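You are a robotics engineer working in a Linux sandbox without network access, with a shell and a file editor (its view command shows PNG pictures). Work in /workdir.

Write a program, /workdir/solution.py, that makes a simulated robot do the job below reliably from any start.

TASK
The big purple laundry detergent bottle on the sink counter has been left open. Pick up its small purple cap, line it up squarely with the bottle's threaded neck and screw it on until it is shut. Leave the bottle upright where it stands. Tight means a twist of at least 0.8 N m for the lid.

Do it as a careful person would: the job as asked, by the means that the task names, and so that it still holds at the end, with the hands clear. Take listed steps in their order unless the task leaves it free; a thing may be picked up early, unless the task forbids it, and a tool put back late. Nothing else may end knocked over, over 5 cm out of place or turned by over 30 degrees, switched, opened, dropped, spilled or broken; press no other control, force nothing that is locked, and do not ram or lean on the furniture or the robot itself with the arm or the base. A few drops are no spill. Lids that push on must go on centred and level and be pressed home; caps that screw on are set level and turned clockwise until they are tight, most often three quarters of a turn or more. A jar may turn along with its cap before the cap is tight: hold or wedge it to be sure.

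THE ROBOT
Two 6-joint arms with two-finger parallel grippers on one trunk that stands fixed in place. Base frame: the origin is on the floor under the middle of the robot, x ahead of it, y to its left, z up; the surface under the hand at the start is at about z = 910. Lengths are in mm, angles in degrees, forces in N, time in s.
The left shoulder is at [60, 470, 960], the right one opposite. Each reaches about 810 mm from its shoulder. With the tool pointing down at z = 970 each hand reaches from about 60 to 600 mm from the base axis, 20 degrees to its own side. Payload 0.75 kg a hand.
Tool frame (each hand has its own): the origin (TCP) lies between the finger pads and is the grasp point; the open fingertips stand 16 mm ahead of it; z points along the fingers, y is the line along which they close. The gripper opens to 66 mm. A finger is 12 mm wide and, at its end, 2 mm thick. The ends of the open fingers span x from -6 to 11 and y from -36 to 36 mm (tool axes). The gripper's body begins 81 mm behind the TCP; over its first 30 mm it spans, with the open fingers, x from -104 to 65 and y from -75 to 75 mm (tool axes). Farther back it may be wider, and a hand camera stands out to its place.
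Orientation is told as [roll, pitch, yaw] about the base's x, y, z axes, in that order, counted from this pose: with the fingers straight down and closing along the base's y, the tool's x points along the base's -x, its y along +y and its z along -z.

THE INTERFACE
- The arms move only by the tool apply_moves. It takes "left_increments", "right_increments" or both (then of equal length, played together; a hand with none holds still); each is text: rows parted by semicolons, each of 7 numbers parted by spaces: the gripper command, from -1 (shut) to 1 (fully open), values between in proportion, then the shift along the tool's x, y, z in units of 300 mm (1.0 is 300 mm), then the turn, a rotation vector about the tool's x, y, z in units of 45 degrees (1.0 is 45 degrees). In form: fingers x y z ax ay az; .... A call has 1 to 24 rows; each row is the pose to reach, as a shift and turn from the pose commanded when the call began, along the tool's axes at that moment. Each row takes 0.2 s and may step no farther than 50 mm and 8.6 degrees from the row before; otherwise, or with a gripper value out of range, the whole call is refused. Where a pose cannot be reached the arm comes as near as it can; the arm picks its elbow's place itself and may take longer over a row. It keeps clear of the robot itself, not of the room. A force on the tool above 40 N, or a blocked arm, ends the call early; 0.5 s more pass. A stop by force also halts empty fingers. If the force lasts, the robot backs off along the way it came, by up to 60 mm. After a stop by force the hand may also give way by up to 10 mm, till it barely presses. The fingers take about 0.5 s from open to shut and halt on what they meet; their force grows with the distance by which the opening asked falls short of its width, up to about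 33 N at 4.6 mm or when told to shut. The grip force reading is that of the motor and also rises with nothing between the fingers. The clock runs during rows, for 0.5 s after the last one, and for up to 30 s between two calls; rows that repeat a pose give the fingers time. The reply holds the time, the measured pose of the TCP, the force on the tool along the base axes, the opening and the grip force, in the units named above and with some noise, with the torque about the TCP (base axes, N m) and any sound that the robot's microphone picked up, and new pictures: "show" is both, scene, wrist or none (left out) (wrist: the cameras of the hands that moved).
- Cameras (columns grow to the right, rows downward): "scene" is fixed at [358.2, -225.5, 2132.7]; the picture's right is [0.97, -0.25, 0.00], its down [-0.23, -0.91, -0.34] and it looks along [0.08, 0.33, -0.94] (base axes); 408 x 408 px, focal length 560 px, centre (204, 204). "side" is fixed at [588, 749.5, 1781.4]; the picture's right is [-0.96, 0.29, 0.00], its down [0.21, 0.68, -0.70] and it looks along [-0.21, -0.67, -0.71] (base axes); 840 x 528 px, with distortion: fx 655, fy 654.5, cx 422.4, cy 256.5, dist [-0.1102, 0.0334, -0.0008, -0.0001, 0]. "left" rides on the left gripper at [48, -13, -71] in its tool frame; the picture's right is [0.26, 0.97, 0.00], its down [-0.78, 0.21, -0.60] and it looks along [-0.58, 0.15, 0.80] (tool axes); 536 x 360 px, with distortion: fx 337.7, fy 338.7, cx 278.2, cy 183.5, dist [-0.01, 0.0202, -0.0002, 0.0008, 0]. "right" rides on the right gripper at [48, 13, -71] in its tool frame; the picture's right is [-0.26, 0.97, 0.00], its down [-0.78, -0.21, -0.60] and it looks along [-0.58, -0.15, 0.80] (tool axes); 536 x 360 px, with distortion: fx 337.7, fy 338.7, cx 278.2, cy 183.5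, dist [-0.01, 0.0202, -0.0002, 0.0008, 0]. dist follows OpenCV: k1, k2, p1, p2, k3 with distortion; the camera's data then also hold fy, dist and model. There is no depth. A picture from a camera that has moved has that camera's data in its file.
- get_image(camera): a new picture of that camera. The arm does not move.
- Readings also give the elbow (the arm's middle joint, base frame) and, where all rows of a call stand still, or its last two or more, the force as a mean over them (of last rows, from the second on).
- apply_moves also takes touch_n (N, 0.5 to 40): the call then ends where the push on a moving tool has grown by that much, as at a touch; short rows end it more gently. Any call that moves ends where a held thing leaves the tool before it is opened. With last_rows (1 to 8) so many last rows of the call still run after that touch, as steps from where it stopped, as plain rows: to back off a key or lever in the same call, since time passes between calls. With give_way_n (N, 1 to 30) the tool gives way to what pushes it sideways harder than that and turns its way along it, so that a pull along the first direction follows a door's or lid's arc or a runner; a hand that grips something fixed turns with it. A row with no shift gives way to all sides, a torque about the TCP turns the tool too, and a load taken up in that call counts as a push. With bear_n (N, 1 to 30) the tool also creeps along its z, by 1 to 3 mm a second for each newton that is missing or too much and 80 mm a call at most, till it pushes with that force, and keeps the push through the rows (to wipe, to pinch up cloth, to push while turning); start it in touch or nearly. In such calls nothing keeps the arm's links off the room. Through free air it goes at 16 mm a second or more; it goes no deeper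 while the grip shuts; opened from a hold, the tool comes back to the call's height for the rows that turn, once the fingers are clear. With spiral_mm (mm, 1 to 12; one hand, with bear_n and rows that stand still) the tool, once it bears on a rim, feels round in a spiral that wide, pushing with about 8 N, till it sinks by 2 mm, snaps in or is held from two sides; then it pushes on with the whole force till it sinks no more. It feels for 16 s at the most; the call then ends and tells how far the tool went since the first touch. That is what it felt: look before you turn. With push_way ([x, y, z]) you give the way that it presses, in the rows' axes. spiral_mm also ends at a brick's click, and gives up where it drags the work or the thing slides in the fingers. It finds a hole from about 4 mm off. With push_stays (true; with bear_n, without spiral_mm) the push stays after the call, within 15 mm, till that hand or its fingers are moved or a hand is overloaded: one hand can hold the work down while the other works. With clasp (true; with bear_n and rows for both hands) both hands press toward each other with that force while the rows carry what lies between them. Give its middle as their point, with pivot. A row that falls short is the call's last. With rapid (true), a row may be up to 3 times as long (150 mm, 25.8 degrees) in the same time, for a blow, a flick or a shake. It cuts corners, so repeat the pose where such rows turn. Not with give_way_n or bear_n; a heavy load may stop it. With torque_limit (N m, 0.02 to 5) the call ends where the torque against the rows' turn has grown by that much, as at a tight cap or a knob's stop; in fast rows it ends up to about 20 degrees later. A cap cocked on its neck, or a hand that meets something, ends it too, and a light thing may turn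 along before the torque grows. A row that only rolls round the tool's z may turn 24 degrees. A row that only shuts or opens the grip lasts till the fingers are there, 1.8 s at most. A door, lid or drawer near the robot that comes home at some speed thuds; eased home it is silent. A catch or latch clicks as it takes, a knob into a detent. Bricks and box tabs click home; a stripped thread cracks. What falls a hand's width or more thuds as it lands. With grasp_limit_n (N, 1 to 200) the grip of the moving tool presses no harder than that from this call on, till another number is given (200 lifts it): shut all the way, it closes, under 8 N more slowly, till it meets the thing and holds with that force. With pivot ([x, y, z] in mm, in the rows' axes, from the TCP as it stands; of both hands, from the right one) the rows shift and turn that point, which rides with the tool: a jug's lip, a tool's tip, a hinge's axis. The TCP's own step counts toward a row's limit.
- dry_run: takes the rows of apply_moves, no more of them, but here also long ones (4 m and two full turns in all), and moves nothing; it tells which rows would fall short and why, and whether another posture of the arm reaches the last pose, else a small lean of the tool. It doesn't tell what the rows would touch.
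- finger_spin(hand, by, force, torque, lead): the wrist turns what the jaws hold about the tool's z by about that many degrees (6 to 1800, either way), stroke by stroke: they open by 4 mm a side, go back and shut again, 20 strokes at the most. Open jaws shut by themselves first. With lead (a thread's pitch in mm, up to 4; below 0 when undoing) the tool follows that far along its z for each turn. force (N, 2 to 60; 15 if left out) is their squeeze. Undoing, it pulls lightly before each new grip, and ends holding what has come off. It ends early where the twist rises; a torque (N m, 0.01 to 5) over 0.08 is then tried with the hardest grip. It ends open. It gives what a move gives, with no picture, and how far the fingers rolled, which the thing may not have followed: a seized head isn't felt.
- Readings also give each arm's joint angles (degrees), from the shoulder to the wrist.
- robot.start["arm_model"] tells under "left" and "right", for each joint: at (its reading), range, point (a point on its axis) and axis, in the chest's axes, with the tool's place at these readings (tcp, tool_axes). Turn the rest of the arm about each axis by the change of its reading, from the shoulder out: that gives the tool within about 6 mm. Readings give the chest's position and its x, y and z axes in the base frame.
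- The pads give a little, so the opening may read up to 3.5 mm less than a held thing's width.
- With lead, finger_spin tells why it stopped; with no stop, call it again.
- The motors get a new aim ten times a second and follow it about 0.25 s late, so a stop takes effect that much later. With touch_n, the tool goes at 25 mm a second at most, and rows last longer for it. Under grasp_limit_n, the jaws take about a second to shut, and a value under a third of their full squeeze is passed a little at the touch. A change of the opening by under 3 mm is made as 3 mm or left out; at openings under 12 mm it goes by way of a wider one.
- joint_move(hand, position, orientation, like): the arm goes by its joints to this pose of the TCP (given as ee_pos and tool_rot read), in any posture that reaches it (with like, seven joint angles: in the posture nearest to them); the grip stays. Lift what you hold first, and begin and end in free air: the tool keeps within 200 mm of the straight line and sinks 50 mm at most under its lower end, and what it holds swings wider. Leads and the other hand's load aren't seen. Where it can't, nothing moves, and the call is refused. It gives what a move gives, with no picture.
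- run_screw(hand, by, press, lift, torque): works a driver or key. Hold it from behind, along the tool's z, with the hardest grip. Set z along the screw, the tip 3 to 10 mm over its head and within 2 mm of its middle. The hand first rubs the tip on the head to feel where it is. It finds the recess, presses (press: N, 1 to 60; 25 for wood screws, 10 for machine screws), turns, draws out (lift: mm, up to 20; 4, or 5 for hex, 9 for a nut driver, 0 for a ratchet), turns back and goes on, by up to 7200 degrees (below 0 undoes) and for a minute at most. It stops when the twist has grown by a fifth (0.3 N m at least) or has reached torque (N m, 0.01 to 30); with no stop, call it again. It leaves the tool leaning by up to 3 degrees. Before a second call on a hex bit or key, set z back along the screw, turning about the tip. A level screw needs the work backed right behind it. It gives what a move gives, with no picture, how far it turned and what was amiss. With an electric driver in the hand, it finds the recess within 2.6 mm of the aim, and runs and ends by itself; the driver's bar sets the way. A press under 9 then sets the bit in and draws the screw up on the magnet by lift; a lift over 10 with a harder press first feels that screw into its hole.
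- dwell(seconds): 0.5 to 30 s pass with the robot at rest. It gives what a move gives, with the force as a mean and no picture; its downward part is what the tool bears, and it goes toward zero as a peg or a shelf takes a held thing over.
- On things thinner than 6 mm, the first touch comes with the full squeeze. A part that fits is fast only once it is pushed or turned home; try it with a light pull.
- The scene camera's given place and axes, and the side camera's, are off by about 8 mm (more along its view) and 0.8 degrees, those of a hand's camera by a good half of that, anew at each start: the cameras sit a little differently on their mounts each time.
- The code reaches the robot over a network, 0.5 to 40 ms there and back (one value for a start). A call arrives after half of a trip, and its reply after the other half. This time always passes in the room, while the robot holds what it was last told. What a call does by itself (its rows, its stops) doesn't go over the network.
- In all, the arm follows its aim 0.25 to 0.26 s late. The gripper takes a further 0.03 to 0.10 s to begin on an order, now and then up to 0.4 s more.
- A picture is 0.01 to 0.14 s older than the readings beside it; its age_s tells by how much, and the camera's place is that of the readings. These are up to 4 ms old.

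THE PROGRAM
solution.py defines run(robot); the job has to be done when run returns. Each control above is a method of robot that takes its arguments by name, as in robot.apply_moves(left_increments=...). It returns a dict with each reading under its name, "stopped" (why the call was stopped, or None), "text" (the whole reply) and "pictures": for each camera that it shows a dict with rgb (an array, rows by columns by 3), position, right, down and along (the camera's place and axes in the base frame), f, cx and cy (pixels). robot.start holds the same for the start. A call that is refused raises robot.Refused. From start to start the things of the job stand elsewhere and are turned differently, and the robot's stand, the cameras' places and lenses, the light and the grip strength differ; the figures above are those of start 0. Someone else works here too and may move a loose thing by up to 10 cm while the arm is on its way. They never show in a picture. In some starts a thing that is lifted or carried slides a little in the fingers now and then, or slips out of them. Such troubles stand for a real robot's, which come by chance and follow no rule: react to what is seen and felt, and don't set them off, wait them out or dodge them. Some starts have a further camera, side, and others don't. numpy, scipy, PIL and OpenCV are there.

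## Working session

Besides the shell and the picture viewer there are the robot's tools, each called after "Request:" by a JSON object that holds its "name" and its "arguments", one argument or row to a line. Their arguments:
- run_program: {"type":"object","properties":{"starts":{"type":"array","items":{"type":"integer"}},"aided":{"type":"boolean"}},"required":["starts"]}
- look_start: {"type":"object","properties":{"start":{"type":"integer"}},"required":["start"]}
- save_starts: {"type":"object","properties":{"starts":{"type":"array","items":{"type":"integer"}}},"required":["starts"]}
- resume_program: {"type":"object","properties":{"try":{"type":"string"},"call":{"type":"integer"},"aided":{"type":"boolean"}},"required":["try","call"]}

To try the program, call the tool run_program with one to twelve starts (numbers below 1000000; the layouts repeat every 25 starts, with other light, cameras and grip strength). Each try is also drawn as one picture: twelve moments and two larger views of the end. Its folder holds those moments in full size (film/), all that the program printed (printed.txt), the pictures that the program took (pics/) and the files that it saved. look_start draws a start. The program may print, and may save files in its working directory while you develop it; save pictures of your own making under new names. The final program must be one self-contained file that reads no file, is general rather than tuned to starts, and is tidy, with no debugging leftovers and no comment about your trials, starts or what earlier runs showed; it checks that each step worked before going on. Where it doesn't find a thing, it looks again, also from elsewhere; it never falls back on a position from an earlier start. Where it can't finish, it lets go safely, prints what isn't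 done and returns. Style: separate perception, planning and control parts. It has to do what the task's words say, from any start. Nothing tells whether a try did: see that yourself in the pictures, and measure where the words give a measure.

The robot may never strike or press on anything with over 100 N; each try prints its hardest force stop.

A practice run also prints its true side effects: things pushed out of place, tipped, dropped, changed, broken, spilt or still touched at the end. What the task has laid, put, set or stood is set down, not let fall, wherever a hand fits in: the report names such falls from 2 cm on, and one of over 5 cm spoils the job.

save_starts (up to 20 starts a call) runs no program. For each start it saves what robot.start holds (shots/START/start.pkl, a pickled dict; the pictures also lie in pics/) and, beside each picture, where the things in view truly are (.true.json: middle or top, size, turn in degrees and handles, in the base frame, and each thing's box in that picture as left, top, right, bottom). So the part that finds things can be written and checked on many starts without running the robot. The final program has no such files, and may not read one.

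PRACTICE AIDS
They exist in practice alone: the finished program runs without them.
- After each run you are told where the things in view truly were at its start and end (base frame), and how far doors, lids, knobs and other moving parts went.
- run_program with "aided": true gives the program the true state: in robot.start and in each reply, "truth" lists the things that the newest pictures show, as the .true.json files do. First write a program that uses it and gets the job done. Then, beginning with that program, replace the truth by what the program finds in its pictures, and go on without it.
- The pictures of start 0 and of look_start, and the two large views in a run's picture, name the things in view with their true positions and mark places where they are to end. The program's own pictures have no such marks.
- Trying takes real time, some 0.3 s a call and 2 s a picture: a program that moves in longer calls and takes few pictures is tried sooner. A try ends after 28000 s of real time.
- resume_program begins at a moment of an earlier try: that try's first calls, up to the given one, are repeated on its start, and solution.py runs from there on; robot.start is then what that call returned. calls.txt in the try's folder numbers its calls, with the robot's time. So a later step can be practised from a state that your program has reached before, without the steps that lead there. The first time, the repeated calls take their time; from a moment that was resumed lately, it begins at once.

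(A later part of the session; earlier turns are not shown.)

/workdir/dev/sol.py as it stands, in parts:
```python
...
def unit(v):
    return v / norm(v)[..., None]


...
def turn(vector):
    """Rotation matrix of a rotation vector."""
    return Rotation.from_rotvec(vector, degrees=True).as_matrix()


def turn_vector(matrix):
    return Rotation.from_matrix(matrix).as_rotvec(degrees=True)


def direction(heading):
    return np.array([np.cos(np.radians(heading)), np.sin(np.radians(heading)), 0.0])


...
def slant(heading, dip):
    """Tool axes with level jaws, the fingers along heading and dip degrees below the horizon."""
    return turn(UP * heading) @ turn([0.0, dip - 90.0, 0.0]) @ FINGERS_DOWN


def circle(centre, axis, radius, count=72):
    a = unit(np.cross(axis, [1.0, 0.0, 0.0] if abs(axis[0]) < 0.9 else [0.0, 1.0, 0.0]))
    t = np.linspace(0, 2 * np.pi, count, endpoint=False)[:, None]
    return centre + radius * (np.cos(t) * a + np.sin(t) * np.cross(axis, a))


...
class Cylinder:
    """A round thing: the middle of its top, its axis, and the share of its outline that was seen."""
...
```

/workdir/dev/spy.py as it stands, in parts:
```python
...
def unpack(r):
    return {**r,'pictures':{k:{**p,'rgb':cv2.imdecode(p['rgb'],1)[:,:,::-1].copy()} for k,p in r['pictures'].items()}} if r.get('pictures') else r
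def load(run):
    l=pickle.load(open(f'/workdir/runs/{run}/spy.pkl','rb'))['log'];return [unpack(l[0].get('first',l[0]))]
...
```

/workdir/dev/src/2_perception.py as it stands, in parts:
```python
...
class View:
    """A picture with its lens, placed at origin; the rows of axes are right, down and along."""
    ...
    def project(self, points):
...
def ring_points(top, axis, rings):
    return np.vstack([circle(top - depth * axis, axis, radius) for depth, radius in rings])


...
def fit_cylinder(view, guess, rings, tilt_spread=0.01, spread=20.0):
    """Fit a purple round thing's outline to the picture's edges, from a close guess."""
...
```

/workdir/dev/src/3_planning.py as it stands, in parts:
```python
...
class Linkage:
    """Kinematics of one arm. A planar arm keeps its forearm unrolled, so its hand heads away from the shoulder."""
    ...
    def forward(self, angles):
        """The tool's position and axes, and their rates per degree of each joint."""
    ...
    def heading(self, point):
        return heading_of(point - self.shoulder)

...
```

```bash
cd /workdir; python3 - <<'E'
import pickle,numpy as np,sys
sys.path.insert(0,'dev');import sol,spy,lagfit
np.set_printoptions(precision=2,suppress=True,linewidth=200)
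D=pickle.load(open('runs/023_start0/D.pkl','rb'));L=sol.Linkage(spy.load('023_start0')[0],'left',False)
for x in D[:56:1]:
    p,r,_=L.forward(x['q1']);P,R,_=L.forward(x['a1']);h=sol.turn(sol.UP*L.heading(p))
    print(x['tag'],x['a1']-x['q1'],(p-P)@h,sol.turn_vector(r@R.T)@h)
E
```

```text
j1 [ 0.34 -0.37 -0.75 -0.89 -0.32  0.81] [  2.57   1.63 -10.91] [-0.05  1.44 -0.15]
j1 [ 0.3  -0.8  -0.51 -0.44 -0.33  0.48] [  4.99   2.06 -13.08] [0.05 1.63 0.04]
j1 [ 0.27 -1.18 -0.46 -0.18 -0.29  0.35] [  7.36   2.22 -16.24] [0.17 1.93 0.12]
j1 [ 0.24 -1.57 -0.2  -0.12 -0.76  0.3 ] [  9.15   2.04 -19.37] [0.18 2.53 0.13]
j1 [ 0.17 -1.95 -0.18 -0.06 -0.7   0.02] [ 11.62   1.54 -22.69] [-0.03  2.84  0.15]
j1 [ 0.07 -2.18 -0.22  0.27 -0.53 -0.41] [ 13.34   1.18 -24.59] [-0.14  2.94  0.26]
j1 [ 0.15 -2.17 -0.28 -0.77 -0.5   0.55] [ 13.48   0.01 -24.67] [-0.19  2.94 -0.24]
j1 [ 0.18 -2.31 -0.19 -0.61 -0.44  0.54] [ 14.48   0.56 -25.03] [-0.05  2.94 -0.15]
j1 [ 0.19 -2.33 -0.2  -0.63 -0.5   0.53] [ 14.78   0.59 -25.48] [-0.08  3.04 -0.15]
j1 [ 0.18 -2.12 -0.12 -0.44 -0.59  0.32] [ 13.48   0.81 -23.  ] [-0.09  2.84 -0.05]
j1 [ 0.18 -2.18 -0.26 -0.41 -0.48  0.47] [ 14.27   0.86 -24.31] [ 0.08  2.93 -0.07]
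j1 [ 0.16 -1.79 -0.26 -0.39 -0.18  0.46] [ 11.86   0.8  -19.6 ] [ 0.09  2.23 -0.07]
j1 [ 0.18 -1.36 -0.28 -0.39 -0.19  0.57] [  9.02   0.92 -15.78] [ 0.2   1.83 -0.08]
j1 [ 0.11 -0.97 -0.27 -0.08 -0.19  0.3 ] [  6.44   0.84 -12.03] [0.22 1.43 0.02]
j1 [ 0.09 -0.57 -0.25 -0.05 -0.4   0.26] [ 3.67  0.75 -8.87] [0.21 1.23 0.02]
j1 [ 0.08 -0.16 -0.27 -0.06 -0.3   0.17] [ 1.14  0.67 -4.79] [0.11 0.73 0.03]
j1 [ 0.14  0.13 -0.34 -0.12 -0.11  0.41] [-0.5   1.09 -1.99] [0.29 0.32 0.01]
j1 [ 0.08  0.11 -0.37 -0.06 -0.07  0.16] [-0.35  0.68 -2.27] [0.1  0.33 0.03]
j1 [ 0.1  -0.24 -0.24 -0.08 -0.25  0.18] [ 1.49  0.79 -5.14] [0.11 0.73 0.03]
j1 [ 0.08 -0.08 -0.32 -0.05  0.07  0.15] [ 0.82  0.68 -3.18] [0.11 0.33 0.03]
j1 [ 0.06 -0.01 -0.29 -0.01 -0.14  0.13] [ 0.17  0.58 -2.91] [0.12 0.43 0.03]
j1 [ 0.03 -0.16 -0.25  0.04 -0.22  0.05] [ 1.    0.39 -4.43] [0.09 0.63 0.03]
j2 [ 0.04 -0.27 -0.35  0.02 -0.46  0.07] [ 1.53  0.46 -7.11] [0.09 1.08 0.03]
j2 [ 0.09 -0.29 -0.41 -0.07 -0.54  0.11] [ 1.6   0.71 -7.99] [0.04 1.23 0.04]
j2 [ 0.06 -0.33 -0.61 -0.02 -0.25  0.05] [ 2.3   0.52 -9.07] [0.03 1.18 0.04]
j2 [ 0.07 -0.29 -0.93 -0.04 -0.11  0.07] [  2.5    0.61 -10.95] [0.03 1.33 0.04]
j2 [ 0.06 -0.33 -0.94  0.16 -0.11 -0.1 ] [  2.82   0.88 -11.43] [0.05 1.38 0.14]
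j2 [ 0.08 -0.33 -1.01  0.11 -0.1  -0.09] [  2.9    1.   -11.91] [0.02 1.43 0.14]
j2 [ 0.07 -0.37 -0.53  0.13 -0.28 -0.11] [ 2.64  0.92 -8.98] [0.01 1.18 0.14]
j2 [ 0.01 -0.4  -0.44  0.42 -0.49 -0.37] [ 2.62  0.86 -9.26] [0.03 1.33 0.24]
j2 [ 0.06 -0.36 -0.76  0.14 -0.26 -0.13] [  2.91   0.85 -10.73] [0.   1.38 0.14]
j2 [-0.   -0.39 -0.44  0.44 -0.   -0.4 ] [ 2.89  0.78 -7.46] [0.02 0.83 0.24]
j2 [ 0.04 -0.42 -0.24  0.38 -0.12 -0.25] [ 2.77  1.11 -6.48] [0.11 0.78 0.23]
j2 [-0.   -0.37 -0.23  0.47 -0.03 -0.24] [ 2.51  0.88 -5.61] [0.21 0.63 0.22]
j2 [-0.01 -0.39 -0.63 -0.48  0.14  0.29] [ 3.13 -1.02 -8.63] [-0.18  0.89 -0.24]
j2 [-0.02 -0.4  -0.55  0.68  0.22 -0.5 ] [ 3.14  1.09 -7.75] [0.16 0.73 0.32]
j2 [ 0.14 -0.43 -0.24 -0.95  0.07  0.65] [ 2.86 -0.42 -5.87] [-0.27  0.59 -0.33]
j2 [ 0.04 -0.42 -0.    0.52  0.08 -0.56] [ 2.59  1.4  -3.79] [-0.05  0.34  0.35]
j2 [ 0.09 -0.43  0.09 -0.47 -0.15  0.35] [ 2.36  0.02 -3.91] [-0.1   0.49 -0.15]
j2 [ 0.14 -0.46 -0.52 -0.73 -0.06  0.6 ] [ 3.08 -0.01 -9.03] [-0.11  1.04 -0.24]
j4 [ 0.14 -0.46 -0.52 -0.73 -0.21  0.6 ] [ 2.96 -0.01 -9.54] [-0.11  1.19 -0.24]
j4 [ 0.1  -0.49 -0.44 -0.47 -0.4   0.35] [ 2.92  0.04 -9.84] [-0.11  1.34 -0.14]
j4 [ 0.1  -0.51 -0.29 -0.47 -0.59  0.42] [ 2.75  0.13 -9.35] [-0.03  1.38 -0.15]
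j4 [ 0.1  -0.51 -0.27 -0.47 -0.35  0.42] [ 2.98  0.11 -8.46] [-0.04  1.14 -0.15]
j4 [ 0.11 -0.53 -0.25 -0.48 -0.51  0.43] [ 2.95  0.16 -8.97] [-0.04  1.29 -0.15]
j4 [ 0.1  -0.54 -0.23 -0.48 -0.66  0.37] [ 2.88  0.08 -9.48] [-0.09  1.44 -0.14]
j4 [ 0.16 -0.55 -0.28 -0.78 -0.36  0.64] [ 3.21  0.11 -8.89] [-0.12  1.19 -0.24]
j4 [ 0.17 -0.56 -0.25 -0.79 -0.52  0.65] [ 3.18  0.16 -9.4 ] [-0.12  1.34 -0.24]
j4 [ 0.12 -0.58 -0.23 -0.53 -0.37  0.4 ] [ 3.38  0.21 -8.89] [-0.12  1.19 -0.14]
j4 [ 0.12 -0.58 -0.26 -0.53 -0.2   0.4 ] [ 3.5   0.21 -8.48] [-0.12  1.04 -0.14]
j4 [ 0.13 -0.58 -0.29 -0.53 -0.01  0.44] [ 3.7   0.26 -8.17] [-0.07  0.89 -0.15]
j4 [ 0.12 -0.57 -0.41 -0.51  0.14  0.48] [ 3.83  0.26 -8.46] [-0.02  0.83 -0.15]
j4 [ 0.11 -0.6  -0.36 -0.49  0.17  0.45] [ 4.    0.17 -8.25] [-0.02  0.78 -0.15]
j4 [ 0.1  -0.55 -0.41 -0.27 -0.27  0.26] [ 3.39  0.43 -9.74] [-0.01  1.23 -0.05]
j4 [ 0.1  -0.55 -0.41 -0.27 -0.12  0.26] [ 3.51  0.43 -9.24] [-0.01  1.08 -0.05]
j4 [ 0.11 -0.52 -0.71 -0.1   0.1   0.12] [  3.75   0.84 -10.73] [0.02 1.13 0.04]
```

```bash
cd /workdir; cat > dev/clear.py <<'E'
import sys,numpy as np
sys.path.insert(0,'/workdir/dev');import sol
from scipy.optimize import linprog
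def finger(side,gap):
    P=[]
    for z,x0,x1,th in((16.4,-2.6,7,2),(-14,-7.5,13.6,14.4),(-60,-15,23.6,33)):
        P+=[(x,side*(gap/2+t),z) for x in(x0,x1) for t in(0,th)]
    return np.array(P)
def need(dr,dl,th,sr=0,sl=0):
    """least depth difference (left below right) without contact"""
    R=sol.slant(0,dr);L=sol.slant(-th,dl);best=-99
    for a in(-1,1):
        for b in(-1,1):
            A=finger(a,56)@R.T-sr*sol.direction(0);B=finger(b,66)@L.T-sl*sol.direction(-th);n=len(A)
            r=linprog(np.r_[A[:,2],-B[:,2]],A_eq=np.r_[np.c_[A[:,:2].T,-B[:,:2].T],[[1]*n+[0]*n,[0]*n+[1]*n]],b_eq=[0,0,1,1])
            if r.success: best=max(best,-r.fun)
    return best
for dr in(40,50,55,60,70):
    for dl in(15,25): print(dr,dl,[round(need(dr,dl,t),1) for t in(80,90,100,110,120,135,150)],'short',[round(need(dr,dl,t,0,6),1) for t in(90,100,110,120)])
E
python3 dev/clear.py
python3 - <<'E'
import sys,json,glob,numpy as np
for s in range(25):
    d={}
    for f in glob.glob(f'/workdir/shots/{s}/pics/*.true.json'):
        T=json.load(open(f));T=T if isinstance(T,list) else T['things'];d.update({t['name']:t for t in T})
    b=np.array(d['laundry detergent']['centre']);c=np.array(d['lid']['centre']) if 'lid' in d else np.array(d['dinner plate']['centre'])+[60,200,0]
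    print(s,b[:2],c[:2],'Lb %.0f Rc %.0f'%(np.hypot(b[0]-60,b[1]-470),np.hypot(c[0]-60,c[1]+470)),end=' | ' if s%2==0 else '\n')
E
```

```text
40 15 [19.7, 21.8, 21.9, 21.9, 21.9, 21.8, 21.4] short [19.1, 19.2, 19.2, 19.2]
40 25 [29.1, 33.3, 31.7, 30.2, 28.8, 27.0, 25.2] short [29.4, 27.6, 26.1, 24.8]
50 15 [10.6, 15.3, 17.1, 18.5, 19.5, 20.4, 20.7] short [12.6, 14.4, 15.8, 16.8]
50 25 [20.4, 26.5, 27.0, 26.7, 26.3, 25.6, 24.4] short [23.2, 22.9, 22.6, 22.3]
55 15 [5.4, 11.7, 14.5, 16.6, 18.2, 19.7, 20.4] short [9.0, 11.8, 13.9, 15.5]
55 25 [15.3, 22.5, 24.5, 24.9, 25.1, 24.8, 24.0] short [19.7, 20.4, 20.8, 21.0]
60 15 [-0.7, 7.6, 11.7, 14.7, 16.9, 19.1, 20.1] short [4.9, 9.0, 12.0, 14.2]
60 25 [9.4, 18.0, 21.7, 23.0, 23.7, 24.1, 23.6] short [15.7, 17.6, 18.9, 19.7]
70 15 [-17.0, -3.0, 4.6, 10.0, 13.9, 17.8, 19.6] short [-5.7, 1.9, 7.3, 11.2]
70 25 [-6.4, 6.0, 15.1, 18.5, 20.9, 22.7, 22.8] short [5.9, 11.0, 14.5, 16.8]
0 [541. 192.] [570. -50.] Lb 556 Rc 661 | 1 [572.  76.] [ 520. -100.] Lb 646 Rc 590
2 [416. 144.] [ 520. -100.] Lb 483 Rc 590 | 3 [614. 172.] [520. -50.] Lb 629 Rc 623
4 [667. 181.] [570.   0.] Lb 672 Rc 694 | 5 [502. 111.] [ 520. -150.] Lb 569 Rc 560
6 [637. 147.] [ 520. -100.] Lb 661 Rc 590 | 7 [624. 170.] [570.   0.] Lb 639 Rc 694
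8 [530. 129.] [ 520. -100.] Lb 581 Rc 590 | 9 [586. 117.] [520. -50.] Lb 633 Rc 623
10 [620. 150.] [520. -50.] Lb 645 Rc 623 | 11 [469.   0.] [ 520. -250.] Lb 623 Rc 510
12 [528. 143.] [520.   0.] Lb 571 Rc 658 | 13 [568. 209.] [520. -50.] Lb 571 Rc 623
14 [601. 119.] [520. -50.] Lb 645 Rc 623 | 15 [546.  68.] [ 520. -150.] Lb 631 Rc 560
16 [564. 210.] [520. -50.] Lb 567 Rc 623 | 17 [637. 208.] [520. -50.] Lb 634 Rc 623
18 [535. 273.] [520.   0.] Lb 514 Rc 658 | 19 [587. 225.] [520. -50.] Lb 581 Rc 623
20 [430. 152.] [ 520. -100.] Lb 488 Rc 590 | 21 [589. 217.] [570.   0.] Lb 586 Rc 694
22 [532. 204.] [520. -50.] Lb 542 Rc 623 | 23 [587. 133.] [ 520. -100.] Lb 626 Rc 590
24 [660. 189.] [520.   0.] Lb 663 Rc 658 | 
```

```bash
cd /workdir; awk '/== .* hold_handle/{f=1} /put_back/{f=0} f' runs/022_start4/out.txt | grep -v "^l " | cut -c1-150 | sed 's/ lag .*//'; python3 -c "
import sys;sys.path.insert(0,'dev');import spy;print(spy.load('023_start0')[0]['arm_model']['left']['range'])"
```

```text
== 202 hold_handle
#203 t327 r n1 p[448.7, -32.4, 1125.2] ypr[48.5 44.8  0.1] F[13 14  5] T[0.22, -0.1, 0.02] g65.5/0 q[48 17 66  0 52  0] 
#204 t329 r n11 p[537.2, 11.7, 1074.7] ypr[45.2  0.2 -1. ] F[-12 -13   1] T[-0.32, 0.23, 0.02] g65.5/0 q[ 45  30  83   0 -22  -1] 
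g 204 r miss [-1.6  0.3  2.3]
#205 t330 r n1 p[537.4, 11.7, 1074.9] ypr[45.2  0.1 -1. ] F[-11 -11   2] T[-0.31, 0.25, 0.02] g65.5/0 q[ 45  30  83   0 -22  -1] show=wrist
v 205 bottle [640.8 148.5 914. ] yaw -124 match 0.97 err[-0.2  0.5  4. ] 5
#206 t331 r n1 p[537.7, 11.4, 1074.7] ypr[45.3  0.1 -1.3] F[-9 -9  1] T[-0.26, 0.08, 0.04] g54.5/0 q[ 45  30  83   0 -22  -1] 
#207 t333 r n6 p[580.4, 66.3, 1073.9] ypr[45.9  0.1 -0.2] F[-18 -17  -2] T[0.29, -0.19, -0.04] g54.5/0 q[ 46  45  56   0 -11   0] 
#208 t334 r n3 p[581.3, 68.0, 1076.1] ypr[46.   0.1 -0.2] F[-18 -19  -2] T[0.3, -0.21, -0.01] g54.5/0 q[ 46  45  55   0 -10   0] 
g 208 r miss [-0.1  1.6 -0.6]
#209 t336 r n8 p[606.1, 91.4, 1076.2] ypr[45.8  0.4 -0.4] F[-28 -18  -3] T[0.28, -0.16, -0.04] g54.5/0 q[46 57 33  4  1 -5] 
g 209 r miss [ 0.3 -0.3 -0.4]
#210 t338 r n1 p[606.1, 92.8, 1076.5] ypr[45.9  0.6 -0.1] F[-27 -24   0] T[0.41, -0.27, 0.12] g21.4/32 q[46 57 32  1  2 -2] 
== 210 tighten
#211 t341 l n14 p[587.9, 160.0, 1184.7] ypr[-14.9  20.7  -1.8] F[-13  12  -8] T[-0.22, -0.16, -0.25] g65.8/0 q[ 37  15  71 -39  32  44] 
#212 t342 l n3 p[587.5, 162.8, 1188.6] ypr[-19.1  20.5  -1.5] F[ 14 -11   5] T[0.26, 0.24, 0.19] g65.8/0 q[ 35  14  72 -30  29  34] 
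#213 t344 l n4 p[590.6, 167.8, 1186.2] ypr[-22.8  20.1  -1.6] F[ 15 -11   5] T[0.24, 0.29, 0.18] g65.8/0 q[ 32  13  74 -21  25  24] 
#214 t345 l n4 p[593.1, 173.0, 1188.3] ypr[-26.4  19.9  -1.1] F[ 16 -11   6] T[0.21, 0.23, 0.05] g65.8/0 q[30 12 74 -8 23 10] 
#215 t346 l n4 p[595.1, 177.1, 1188.3] ypr[-30.2  19.7  -0.8] F[11 -7  1] T[0.02, -0.16, 0.04] g65.8/0 q[28 12 75  6 23 -6] 
#216 t348 l n4 p[596.6, 180.6, 1190.7] ypr[-34.2  19.8  -0.9] F[-17   5  -8] T[-0.08, -0.35, 0.13] g65.8/0 q[ 26  13  74  21  25 -21] 
#217 t349 l n4 p[599.9, 185.7, 1188.2] ypr[-37.4  19.4  -0.9] F[-15   4  -6] T[-0.05, -0.35, 0.21] g65.8/0 q[ 23  13  74  32  26 -33] 
#218 t350 l n4 p[603.5, 188.3, 1188.8] ypr[-41.7  19.9  -0.6] F[-16   4  -7] T[-0.02, -0.26, 0.25] g65.8/0 q[ 21  15  71  40  32 -42] 
#219 t352 l n4 p[605.7, 190.4, 1188.7] ypr[-45.7  19.4  -0.3] F[-17   5  -8] T[0.02, -0.32, 0.29] g65.8/0 q[ 19  16  70  47  36 -50] 
#220 t353 l n4 p[609.7, 194.5, 1188.8] ypr[-49.2  19.9  -0.7] F[-18   3  -8] T[0.01, -0.23, 0.3] g65.8/0 q[ 17  18  66  50  41 -54] 
#221 t354 l n4 p[611.5, 195.5, 1189.2] ypr[-53.4  19.5  -0.4] F[-18   2  -8] T[0.01, -0.18, 0.34] g65.8/0 q[ 16  20  63  54  46 -58] 
#222 t356 l n4 p[616.2, 197.8, 1188.7] ypr[-57.2  19.1  -0.3] F[-20   3  -8] T[0.02, -0.14, 0.33] g65.8/0 q[ 14  23  60  57  50 -62] 
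#223 t357 l n4 p[618.1, 200.0, 1189.0] ypr[-61.4  19.7   0. ] F[-19   3  -8] T[0.07, -0.21, 0.33] g65.8/0 q[ 13  26  54  58  56 -63] 
#224 t360 l n14 p[589.1, 158.0, 1185.1] ypr[-15.4  21.   -1.2] F[-13  12  -7] T[-0.23, -0.18, -0.25] g65.8/0 q[ 37  16  70 -38  33  43] 
#225 t361 l n1 p[589.1, 157.9, 1185.2] ypr[-15.4  21.   -1.2] F[-11  13  -7] T[-0.19, -0.17, -0.28] g65.8/0 q[ 37  16  70 -38  33  43] show=wrist
T 225 lau [644, 148, 1051] y-126 t0 lid [644, 148, 1177] y-13 t0 rel 113
v 225 left seated [ 642.   147.7 1199.6] moved[ 3.5  1.2 -1. ] tilt[-0. -0.] seen 0.92 err[-2.  -0.3  2.6]
#226 t363 l n5 p[615.4, 156.5, 1184.0] ypr[-14.8  17.8  -1.4] F[-15  10  -5] T[0.16, 0.23, 0.19] g65.8/0 q[ 35  20  66 -41  30  45] 
g 226 l miss [-0.3  0.8 -0. ]
#227 t364 l n6 p[644.7, 148.7, 1185.0] ypr[-15.3  14.8  -1.1] F[-14  10  -4] T[0.09, 0.35, 0.27] g65.8/0 q[ 34  26  59 -41  28  44] 
g 227 l miss [-0.1 -0.1  0.8]
#228 t366 l n1 p[644.9, 148.2, 1185.2] ypr[-15.4  14.8  -1.1] F[-19  12  -1] T[0.06, -0.05, -0.04] g54.5/33 q[ 34  26  58 -41  28  44] 
#229 t367 r n2 p[606.2, 93.1, 1075.9] ypr[45.7  0.4 -0.1] F[ 8 24  1] T[-0.4, 0.48, -0.17] g21.4/32 q[46 57 31 -9  2  9] 
#230 t368 l n4 p[644.3, 148.9, 1185.9] ypr[-19.2  14.1  -1.2] F[ 15 -15   2] T[0.33, -0.12, 0.5] g54.5/33 q[ 32  24  61 -34  23  36] 
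#231 t369 l n4 p[644.4, 149.9, 1187.0] ypr[-22.8  14.   -1.2] F[ 21 -17   8] T[0.38, 0.43, 0.76] g54.5/33 q[ 31  24  62 -23  20  24] 
#232 t370 r n3 p[604.3, 95.3, 1076.1] ypr[46.   0.2 -0.3] F[ 4 15 -2] T[0.38, -0.4, -0.03] g21.4/32 q[46 58 31 -7  1  7] 
#233 t372 l n4 p[645.0, 150.0, 1187.9] ypr[-26.3  13.8  -1.1] F[ 19 -16   6] T[0.55, 0.21, 0.85] g54.5/33 q[30 23 62 -9 19 10] 
#234 t373 r n3 p[603.4, 96.3, 1076.2] ypr[45.9  0.5 -0.3] F[ -6 -12  -5] T[0.55, -0.37, 0.07] g21.2/32 q[46 58 31 -8  2  8] 
#235 t374 l n4 p[645.2, 151.0, 1188.5] ypr[-30.2  13.7  -1. ] F[ 18 -15   4] T[0.25, -0.39, 0.95] g54.3/32 q[28 23 62  8 18 -7] 
#236 t376 r n3 p[600.8, 98.0, 1076.0] ypr[46.3  0.4 -0.3] F[ 3 28  1] T[-0.52, 0.31, -0.05] g21.2/32 q[46 57 32 -9  1  8] 
#237 t377 l n4 p[646.0, 151.7, 1188.1] ypr[-33.9  13.2  -1.2] F[-15   1  -1] T[0.13, -0.54, 1.25] g54.1/32 q[ 26  24  62  24  19 -23] 
#238 t378 r n3 p[601.3, 98.0, 1076.0] ypr[46.2  0.4 -0.3] F[-5  1 -3] T[0.41, -0.52, 0.22] g21.2/32 q[46 58 31 -8  2  7] 
#239 t379 l n4 p[647.1, 151.5, 1188.2] ypr[-37.2  13.4  -1.4] F[-9 -2  0] T[0.04, -0.54, 1.43] g53.8/31 q[ 25  24  61  34  22 -34] 
#240 t380 l n2 p[647.2, 151.4, 1188.3] ypr[-37.5  13.3  -1.4] F[ 9 -7  3] T[0.42, 0.11, 0.76] g53.8/31 q[ 25  24  61  35  22 -35] 
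#241 t381 r n3 p[601.2, 98.3, 1076.1] ypr[46.3  0.4 -0.3] F[-2 -4 -2] T[0.34, -0.04, -0.17] g21.2/32 q[46 58 31 -4  2  4] 
#242 t382 l n2 p[647.1, 151.3, 1188.3] ypr[-37.5  13.3  -1.4] F[-2  0  0] T[-0.16, -0.15, 0.27] g53.8/30 q[ 25  24  61  35  22 -35] 
#243 t383 l n1 p[647.3, 151.7, 1188.7] ypr[-37.5  13.2  -1.5] F[ 0  0 -1] T[0.04, -0.08, 0.05] g65.8/0 q[ 25  24  61  36  22 -35] 
#244 t385 l n7 p[626.0, 170.5, 1188.2] ypr[-36.9  13.2  -1.7] F[19 -8  4] T[0.19, 0.25, -0.24] g65.8/0 q[ 24  18  70  42  20 -42] 
#245 t387 l n5 p[603.6, 184.8, 1189.1] ypr[-37.6  19.2  -0.6] F[18 -8  4] T[-0.17, -0.26, 0.16] g65.8/0 q[ 23  14  73  32  27 -33] 
== 245 leave_handle
#246 t388 r n2 p[601.2, 98.3, 1076.1] ypr[46.3  0.4 -0.3] F[-1 -2 -2] T[0.3, -0.1, 0.0] g21.2/32 q[46 58 31 -4  2  4] 
#247 t389 r n1 p[601.4, 98.1, 1078.6] ypr[46.3  0.2 -0.7] F[ -9 -18  -3] T[0.28, -0.18, 0.03] g54.1/0 q[46 58 31 -4  2  4] 
#248 t391 r n8 p[569.0, 65.6, 1080.4] ypr[46.7  0.1 -0.2] F[19 19 -1] T[-0.33, 0.2, 0.0] g54.1/0 q[ 46  42  60  -2 -12   2] 
#249 t392 r n5 p[523.3, 20.4, 1077.1] ypr[46.9  0.7 -0.2] F[14 16 -2] T[-0.23, 0.24, 0.01] g54.1/0 q[ 46  29  83  -1 -22   1] 
#250 t393 r n1 p[523.4, 20.1, 1077.2] ypr[46.9  0.7 -0.1] F[12 11 -4] T[0.06, -0.14, 0.08] g66.0/0 q[ 46  29  83  -1 -22   1] 
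[[-175.0, 175.0], [-104.0, 70.0], [0.0, 0.0], [2.0, 178.0], [-175.0, 175.0], [-105.0, 126.0], [-175.0, 175.0]]
```

```bash
cd /workdir; cat > dev/capfit.py <<'E'
import sys,pickle,numpy as np,cv2
sys.path.insert(0,'/workdir/dev');import sol,spy
from scipy.optimize import least_squares
np.set_printoptions(precision=2,suppress=True,linewidth=200)
def fits(run,kinds):
    d=pickle.load(open(f'/workdir/runs/{run}/spy.pkl','rb'))
    for f in d['fits']:
        if f['kind'] in kinds and f['n'] and f['cam'] in('left','right'):
            v=sol.View(spy.unpack(d['log'][f['n']-d['base']])['pictures'][f['cam']]);v.origin,v.axes=f['origin'],f['axes'];yield f,v
if __name__=='__main__':
    ims=[]
    for run in('022_start0','022_start4'):
        for f,v in fits(run,('cap',)):
            if f['cam']=='left' and f['n']>55 and len(ims)<4 and f['n'] in (63,72,70,60,85):
                im=cv2.resize(v.rgb[:,:,::-1],None,fx=3,fy=3,interpolation=cv2.INTER_CUBIC);im=np.clip(im*1.8,0,255).astype(np.uint8)
                P=v.project(sol.ring_points(f['top'],f['axis'],sol.CAP_RINGS))
                for p in P: cv2.circle(im,tuple(np.round(p*3+1).astype(int)),1,(0,255,0),-1)
                c=(P.mean(0)*3).astype(int);im=cv2.copyMakeBorder(im,400,400,400,400,0)[c[1]:c[1]+800,c[0]:c[0]+800][::-1,::-1];ims.append(im)
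    cv2.imwrite('/workdir/dev/m0.png',np.hstack([ims[0],ims[-1]]))
E
python3 dev/capfit.py
```

```text
(no output)
```

View /workdir/dev/m0.png

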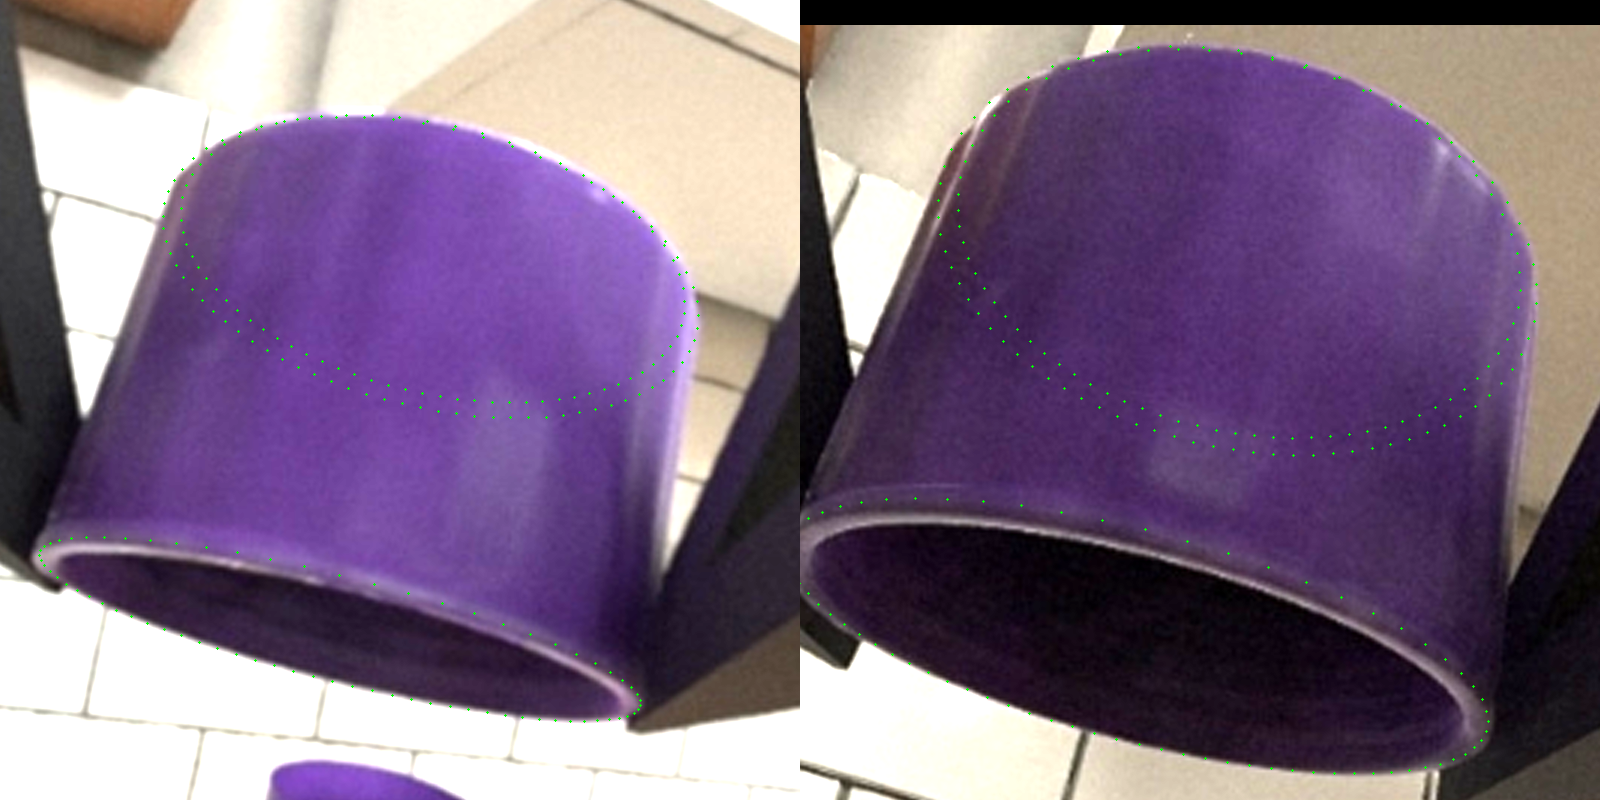

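```bash
cd /workdir; cat > dev/capfit2.py <<'E'
from capfit import *
F=[(run,f,v) for run in('022_start0','022_start4') for f,v in fits(run,('cap','neck'))]
def err(f,top):
    t=f['T']['lid' if f['kind']=='cap' else 'laundry detergent'];ax=f['axis']
    return top-(np.array(t['centre'])+20*ax if f['kind']=='cap' else np.r_[t['centre'][:2],1162])
for rings in [sol.CAP_RINGS,((0,26.9),(1.5,28.4),(40,28.4)),((0,26.5),(1.5,28.2),(40,28.7)),((0,26),(0.6,27.4),(2,28),(40,28.6)),((0,25.5),(0.8,27.2),(2.5,28),(40,28.7)),((0,26),(0.6,27.4),(2,28.2),(40,28.4)),((0,26),(0.6,27.2),(2,27.8),(40,28.8))]:
    sol.CAP_RINGS=rings;S=[];a=[];b=[];c=[];last={}
    for run,f,v in F:
        if f['n']>88: continue
        if f['kind']=='neck': last[f['cam']]=err(f,f['top']);continue
        o=sol.fit_cylinder(v,sol.Cylinder(f['top'],f['axis']),rings,5 if f['cam']=='left' else 0.01);S.append(o.seen);e=err(f,o.top);s=sol.unit(o.top-v.origin)
        if f['cam']=='right' and f['n']>60: a.append((e-last['right'])@s)
        elif f['cam']=='right': b.append(e@np.array([.53,.47,-.7]))
        elif f['n']>65 and 'left' in last: c.append((e-last['left'])@sol.direction(-27))
    print(rings,'seen %.3f'%np.mean(S),'\n  right cap-neck',np.array(a),'pick',np.array(b),'left cap-neck',np.array(c))
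E
cd dev; python3 capfit2.py
```

```text
((0.0, 27.5), (1.5, 29.0), (40.0, 29.0)) seen 0.664 
  right cap-neck [8.1  8.81 5.39 6.94 8.32 6.08] pick [ 8.34  5.4   4.94  4.94  4.94  5.95  0.15 -0.72 -0.72] left cap-neck [ 1.08  1.45  0.88  0.29  1.27 -0.2 ]
((0, 26.9), (1.5, 28.4), (40, 28.4)) seen 0.664 
  right cap-neck [4.72 5.07 1.59 0.46 1.15 0.89] pick [ 4.76  3.35  2.98  2.98  2.98  2.35 -1.78 -2.26 -2.26] left cap-neck [-0.81 -0.46 -0.95 -1.19 -0.42 -1.7 ]
((0, 26.5), (1.5, 28.2), (40, 28.7)) seen 0.665 
  right cap-neck [ 4.28  4.38  1.1  -0.22  0.56  0.3 ] pick [ 4.81  3.38  3.04  3.04  3.04  2.42 -1.7  -2.18 -2.18] left cap-neck [-1.   -0.64 -1.15 -1.44 -0.38 -1.89]
((0, 26), (0.6, 27.4), (2, 28), (40, 28.6)) seen 0.671 
  right cap-neck [ 3.06  3.92 -0.25 -1.69 -1.52 -1.38] pick [ 4.25  2.83  2.56  2.56  2.56  1.84 -2.26 -2.53 -2.53] left cap-neck [-1.55 -1.15 -1.62 -2.05 -0.81 -2.55]
((0, 25.5), (0.8, 27.2), (2.5, 28), (40, 28.7)) seen 0.667 
  right cap-neck [ 2.33  3.16 -1.03 -1.83 -1.22 -1.81] pick [ 3.66  2.65  2.39  2.39  2.39  1.21 -2.44 -2.66 -2.66] left cap-neck [-1.88 -1.23 -1.73 -2.19 -1.13 -2.69]
((0, 26), (0.6, 27.4), (2, 28.2), (40, 28.4)) seen 0.667 
  right cap-neck [ 3.12  3.74 -0.57 -1.05 -0.43 -1.01] pick [ 3.94  2.7   2.46  2.46  2.46  1.49 -2.4  -2.73 -2.73] left cap-neck [-1.4  -0.99 -1.48 -1.85 -0.73 -2.33]
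((0, 26), (0.6, 27.2), (2, 27.8), (40, 28.8)) seen 0.658 
  right cap-neck [ 2.95  3.97 -0.62 -2.56 -2.93 -1.95] pick [ 4.23  3.    3.01  3.01  3.01  1.76 -2.1  -2.32 -2.32] left cap-neck [-1.84 -1.34 -1.83 -2.28 -1.08 -2.7 ]
```

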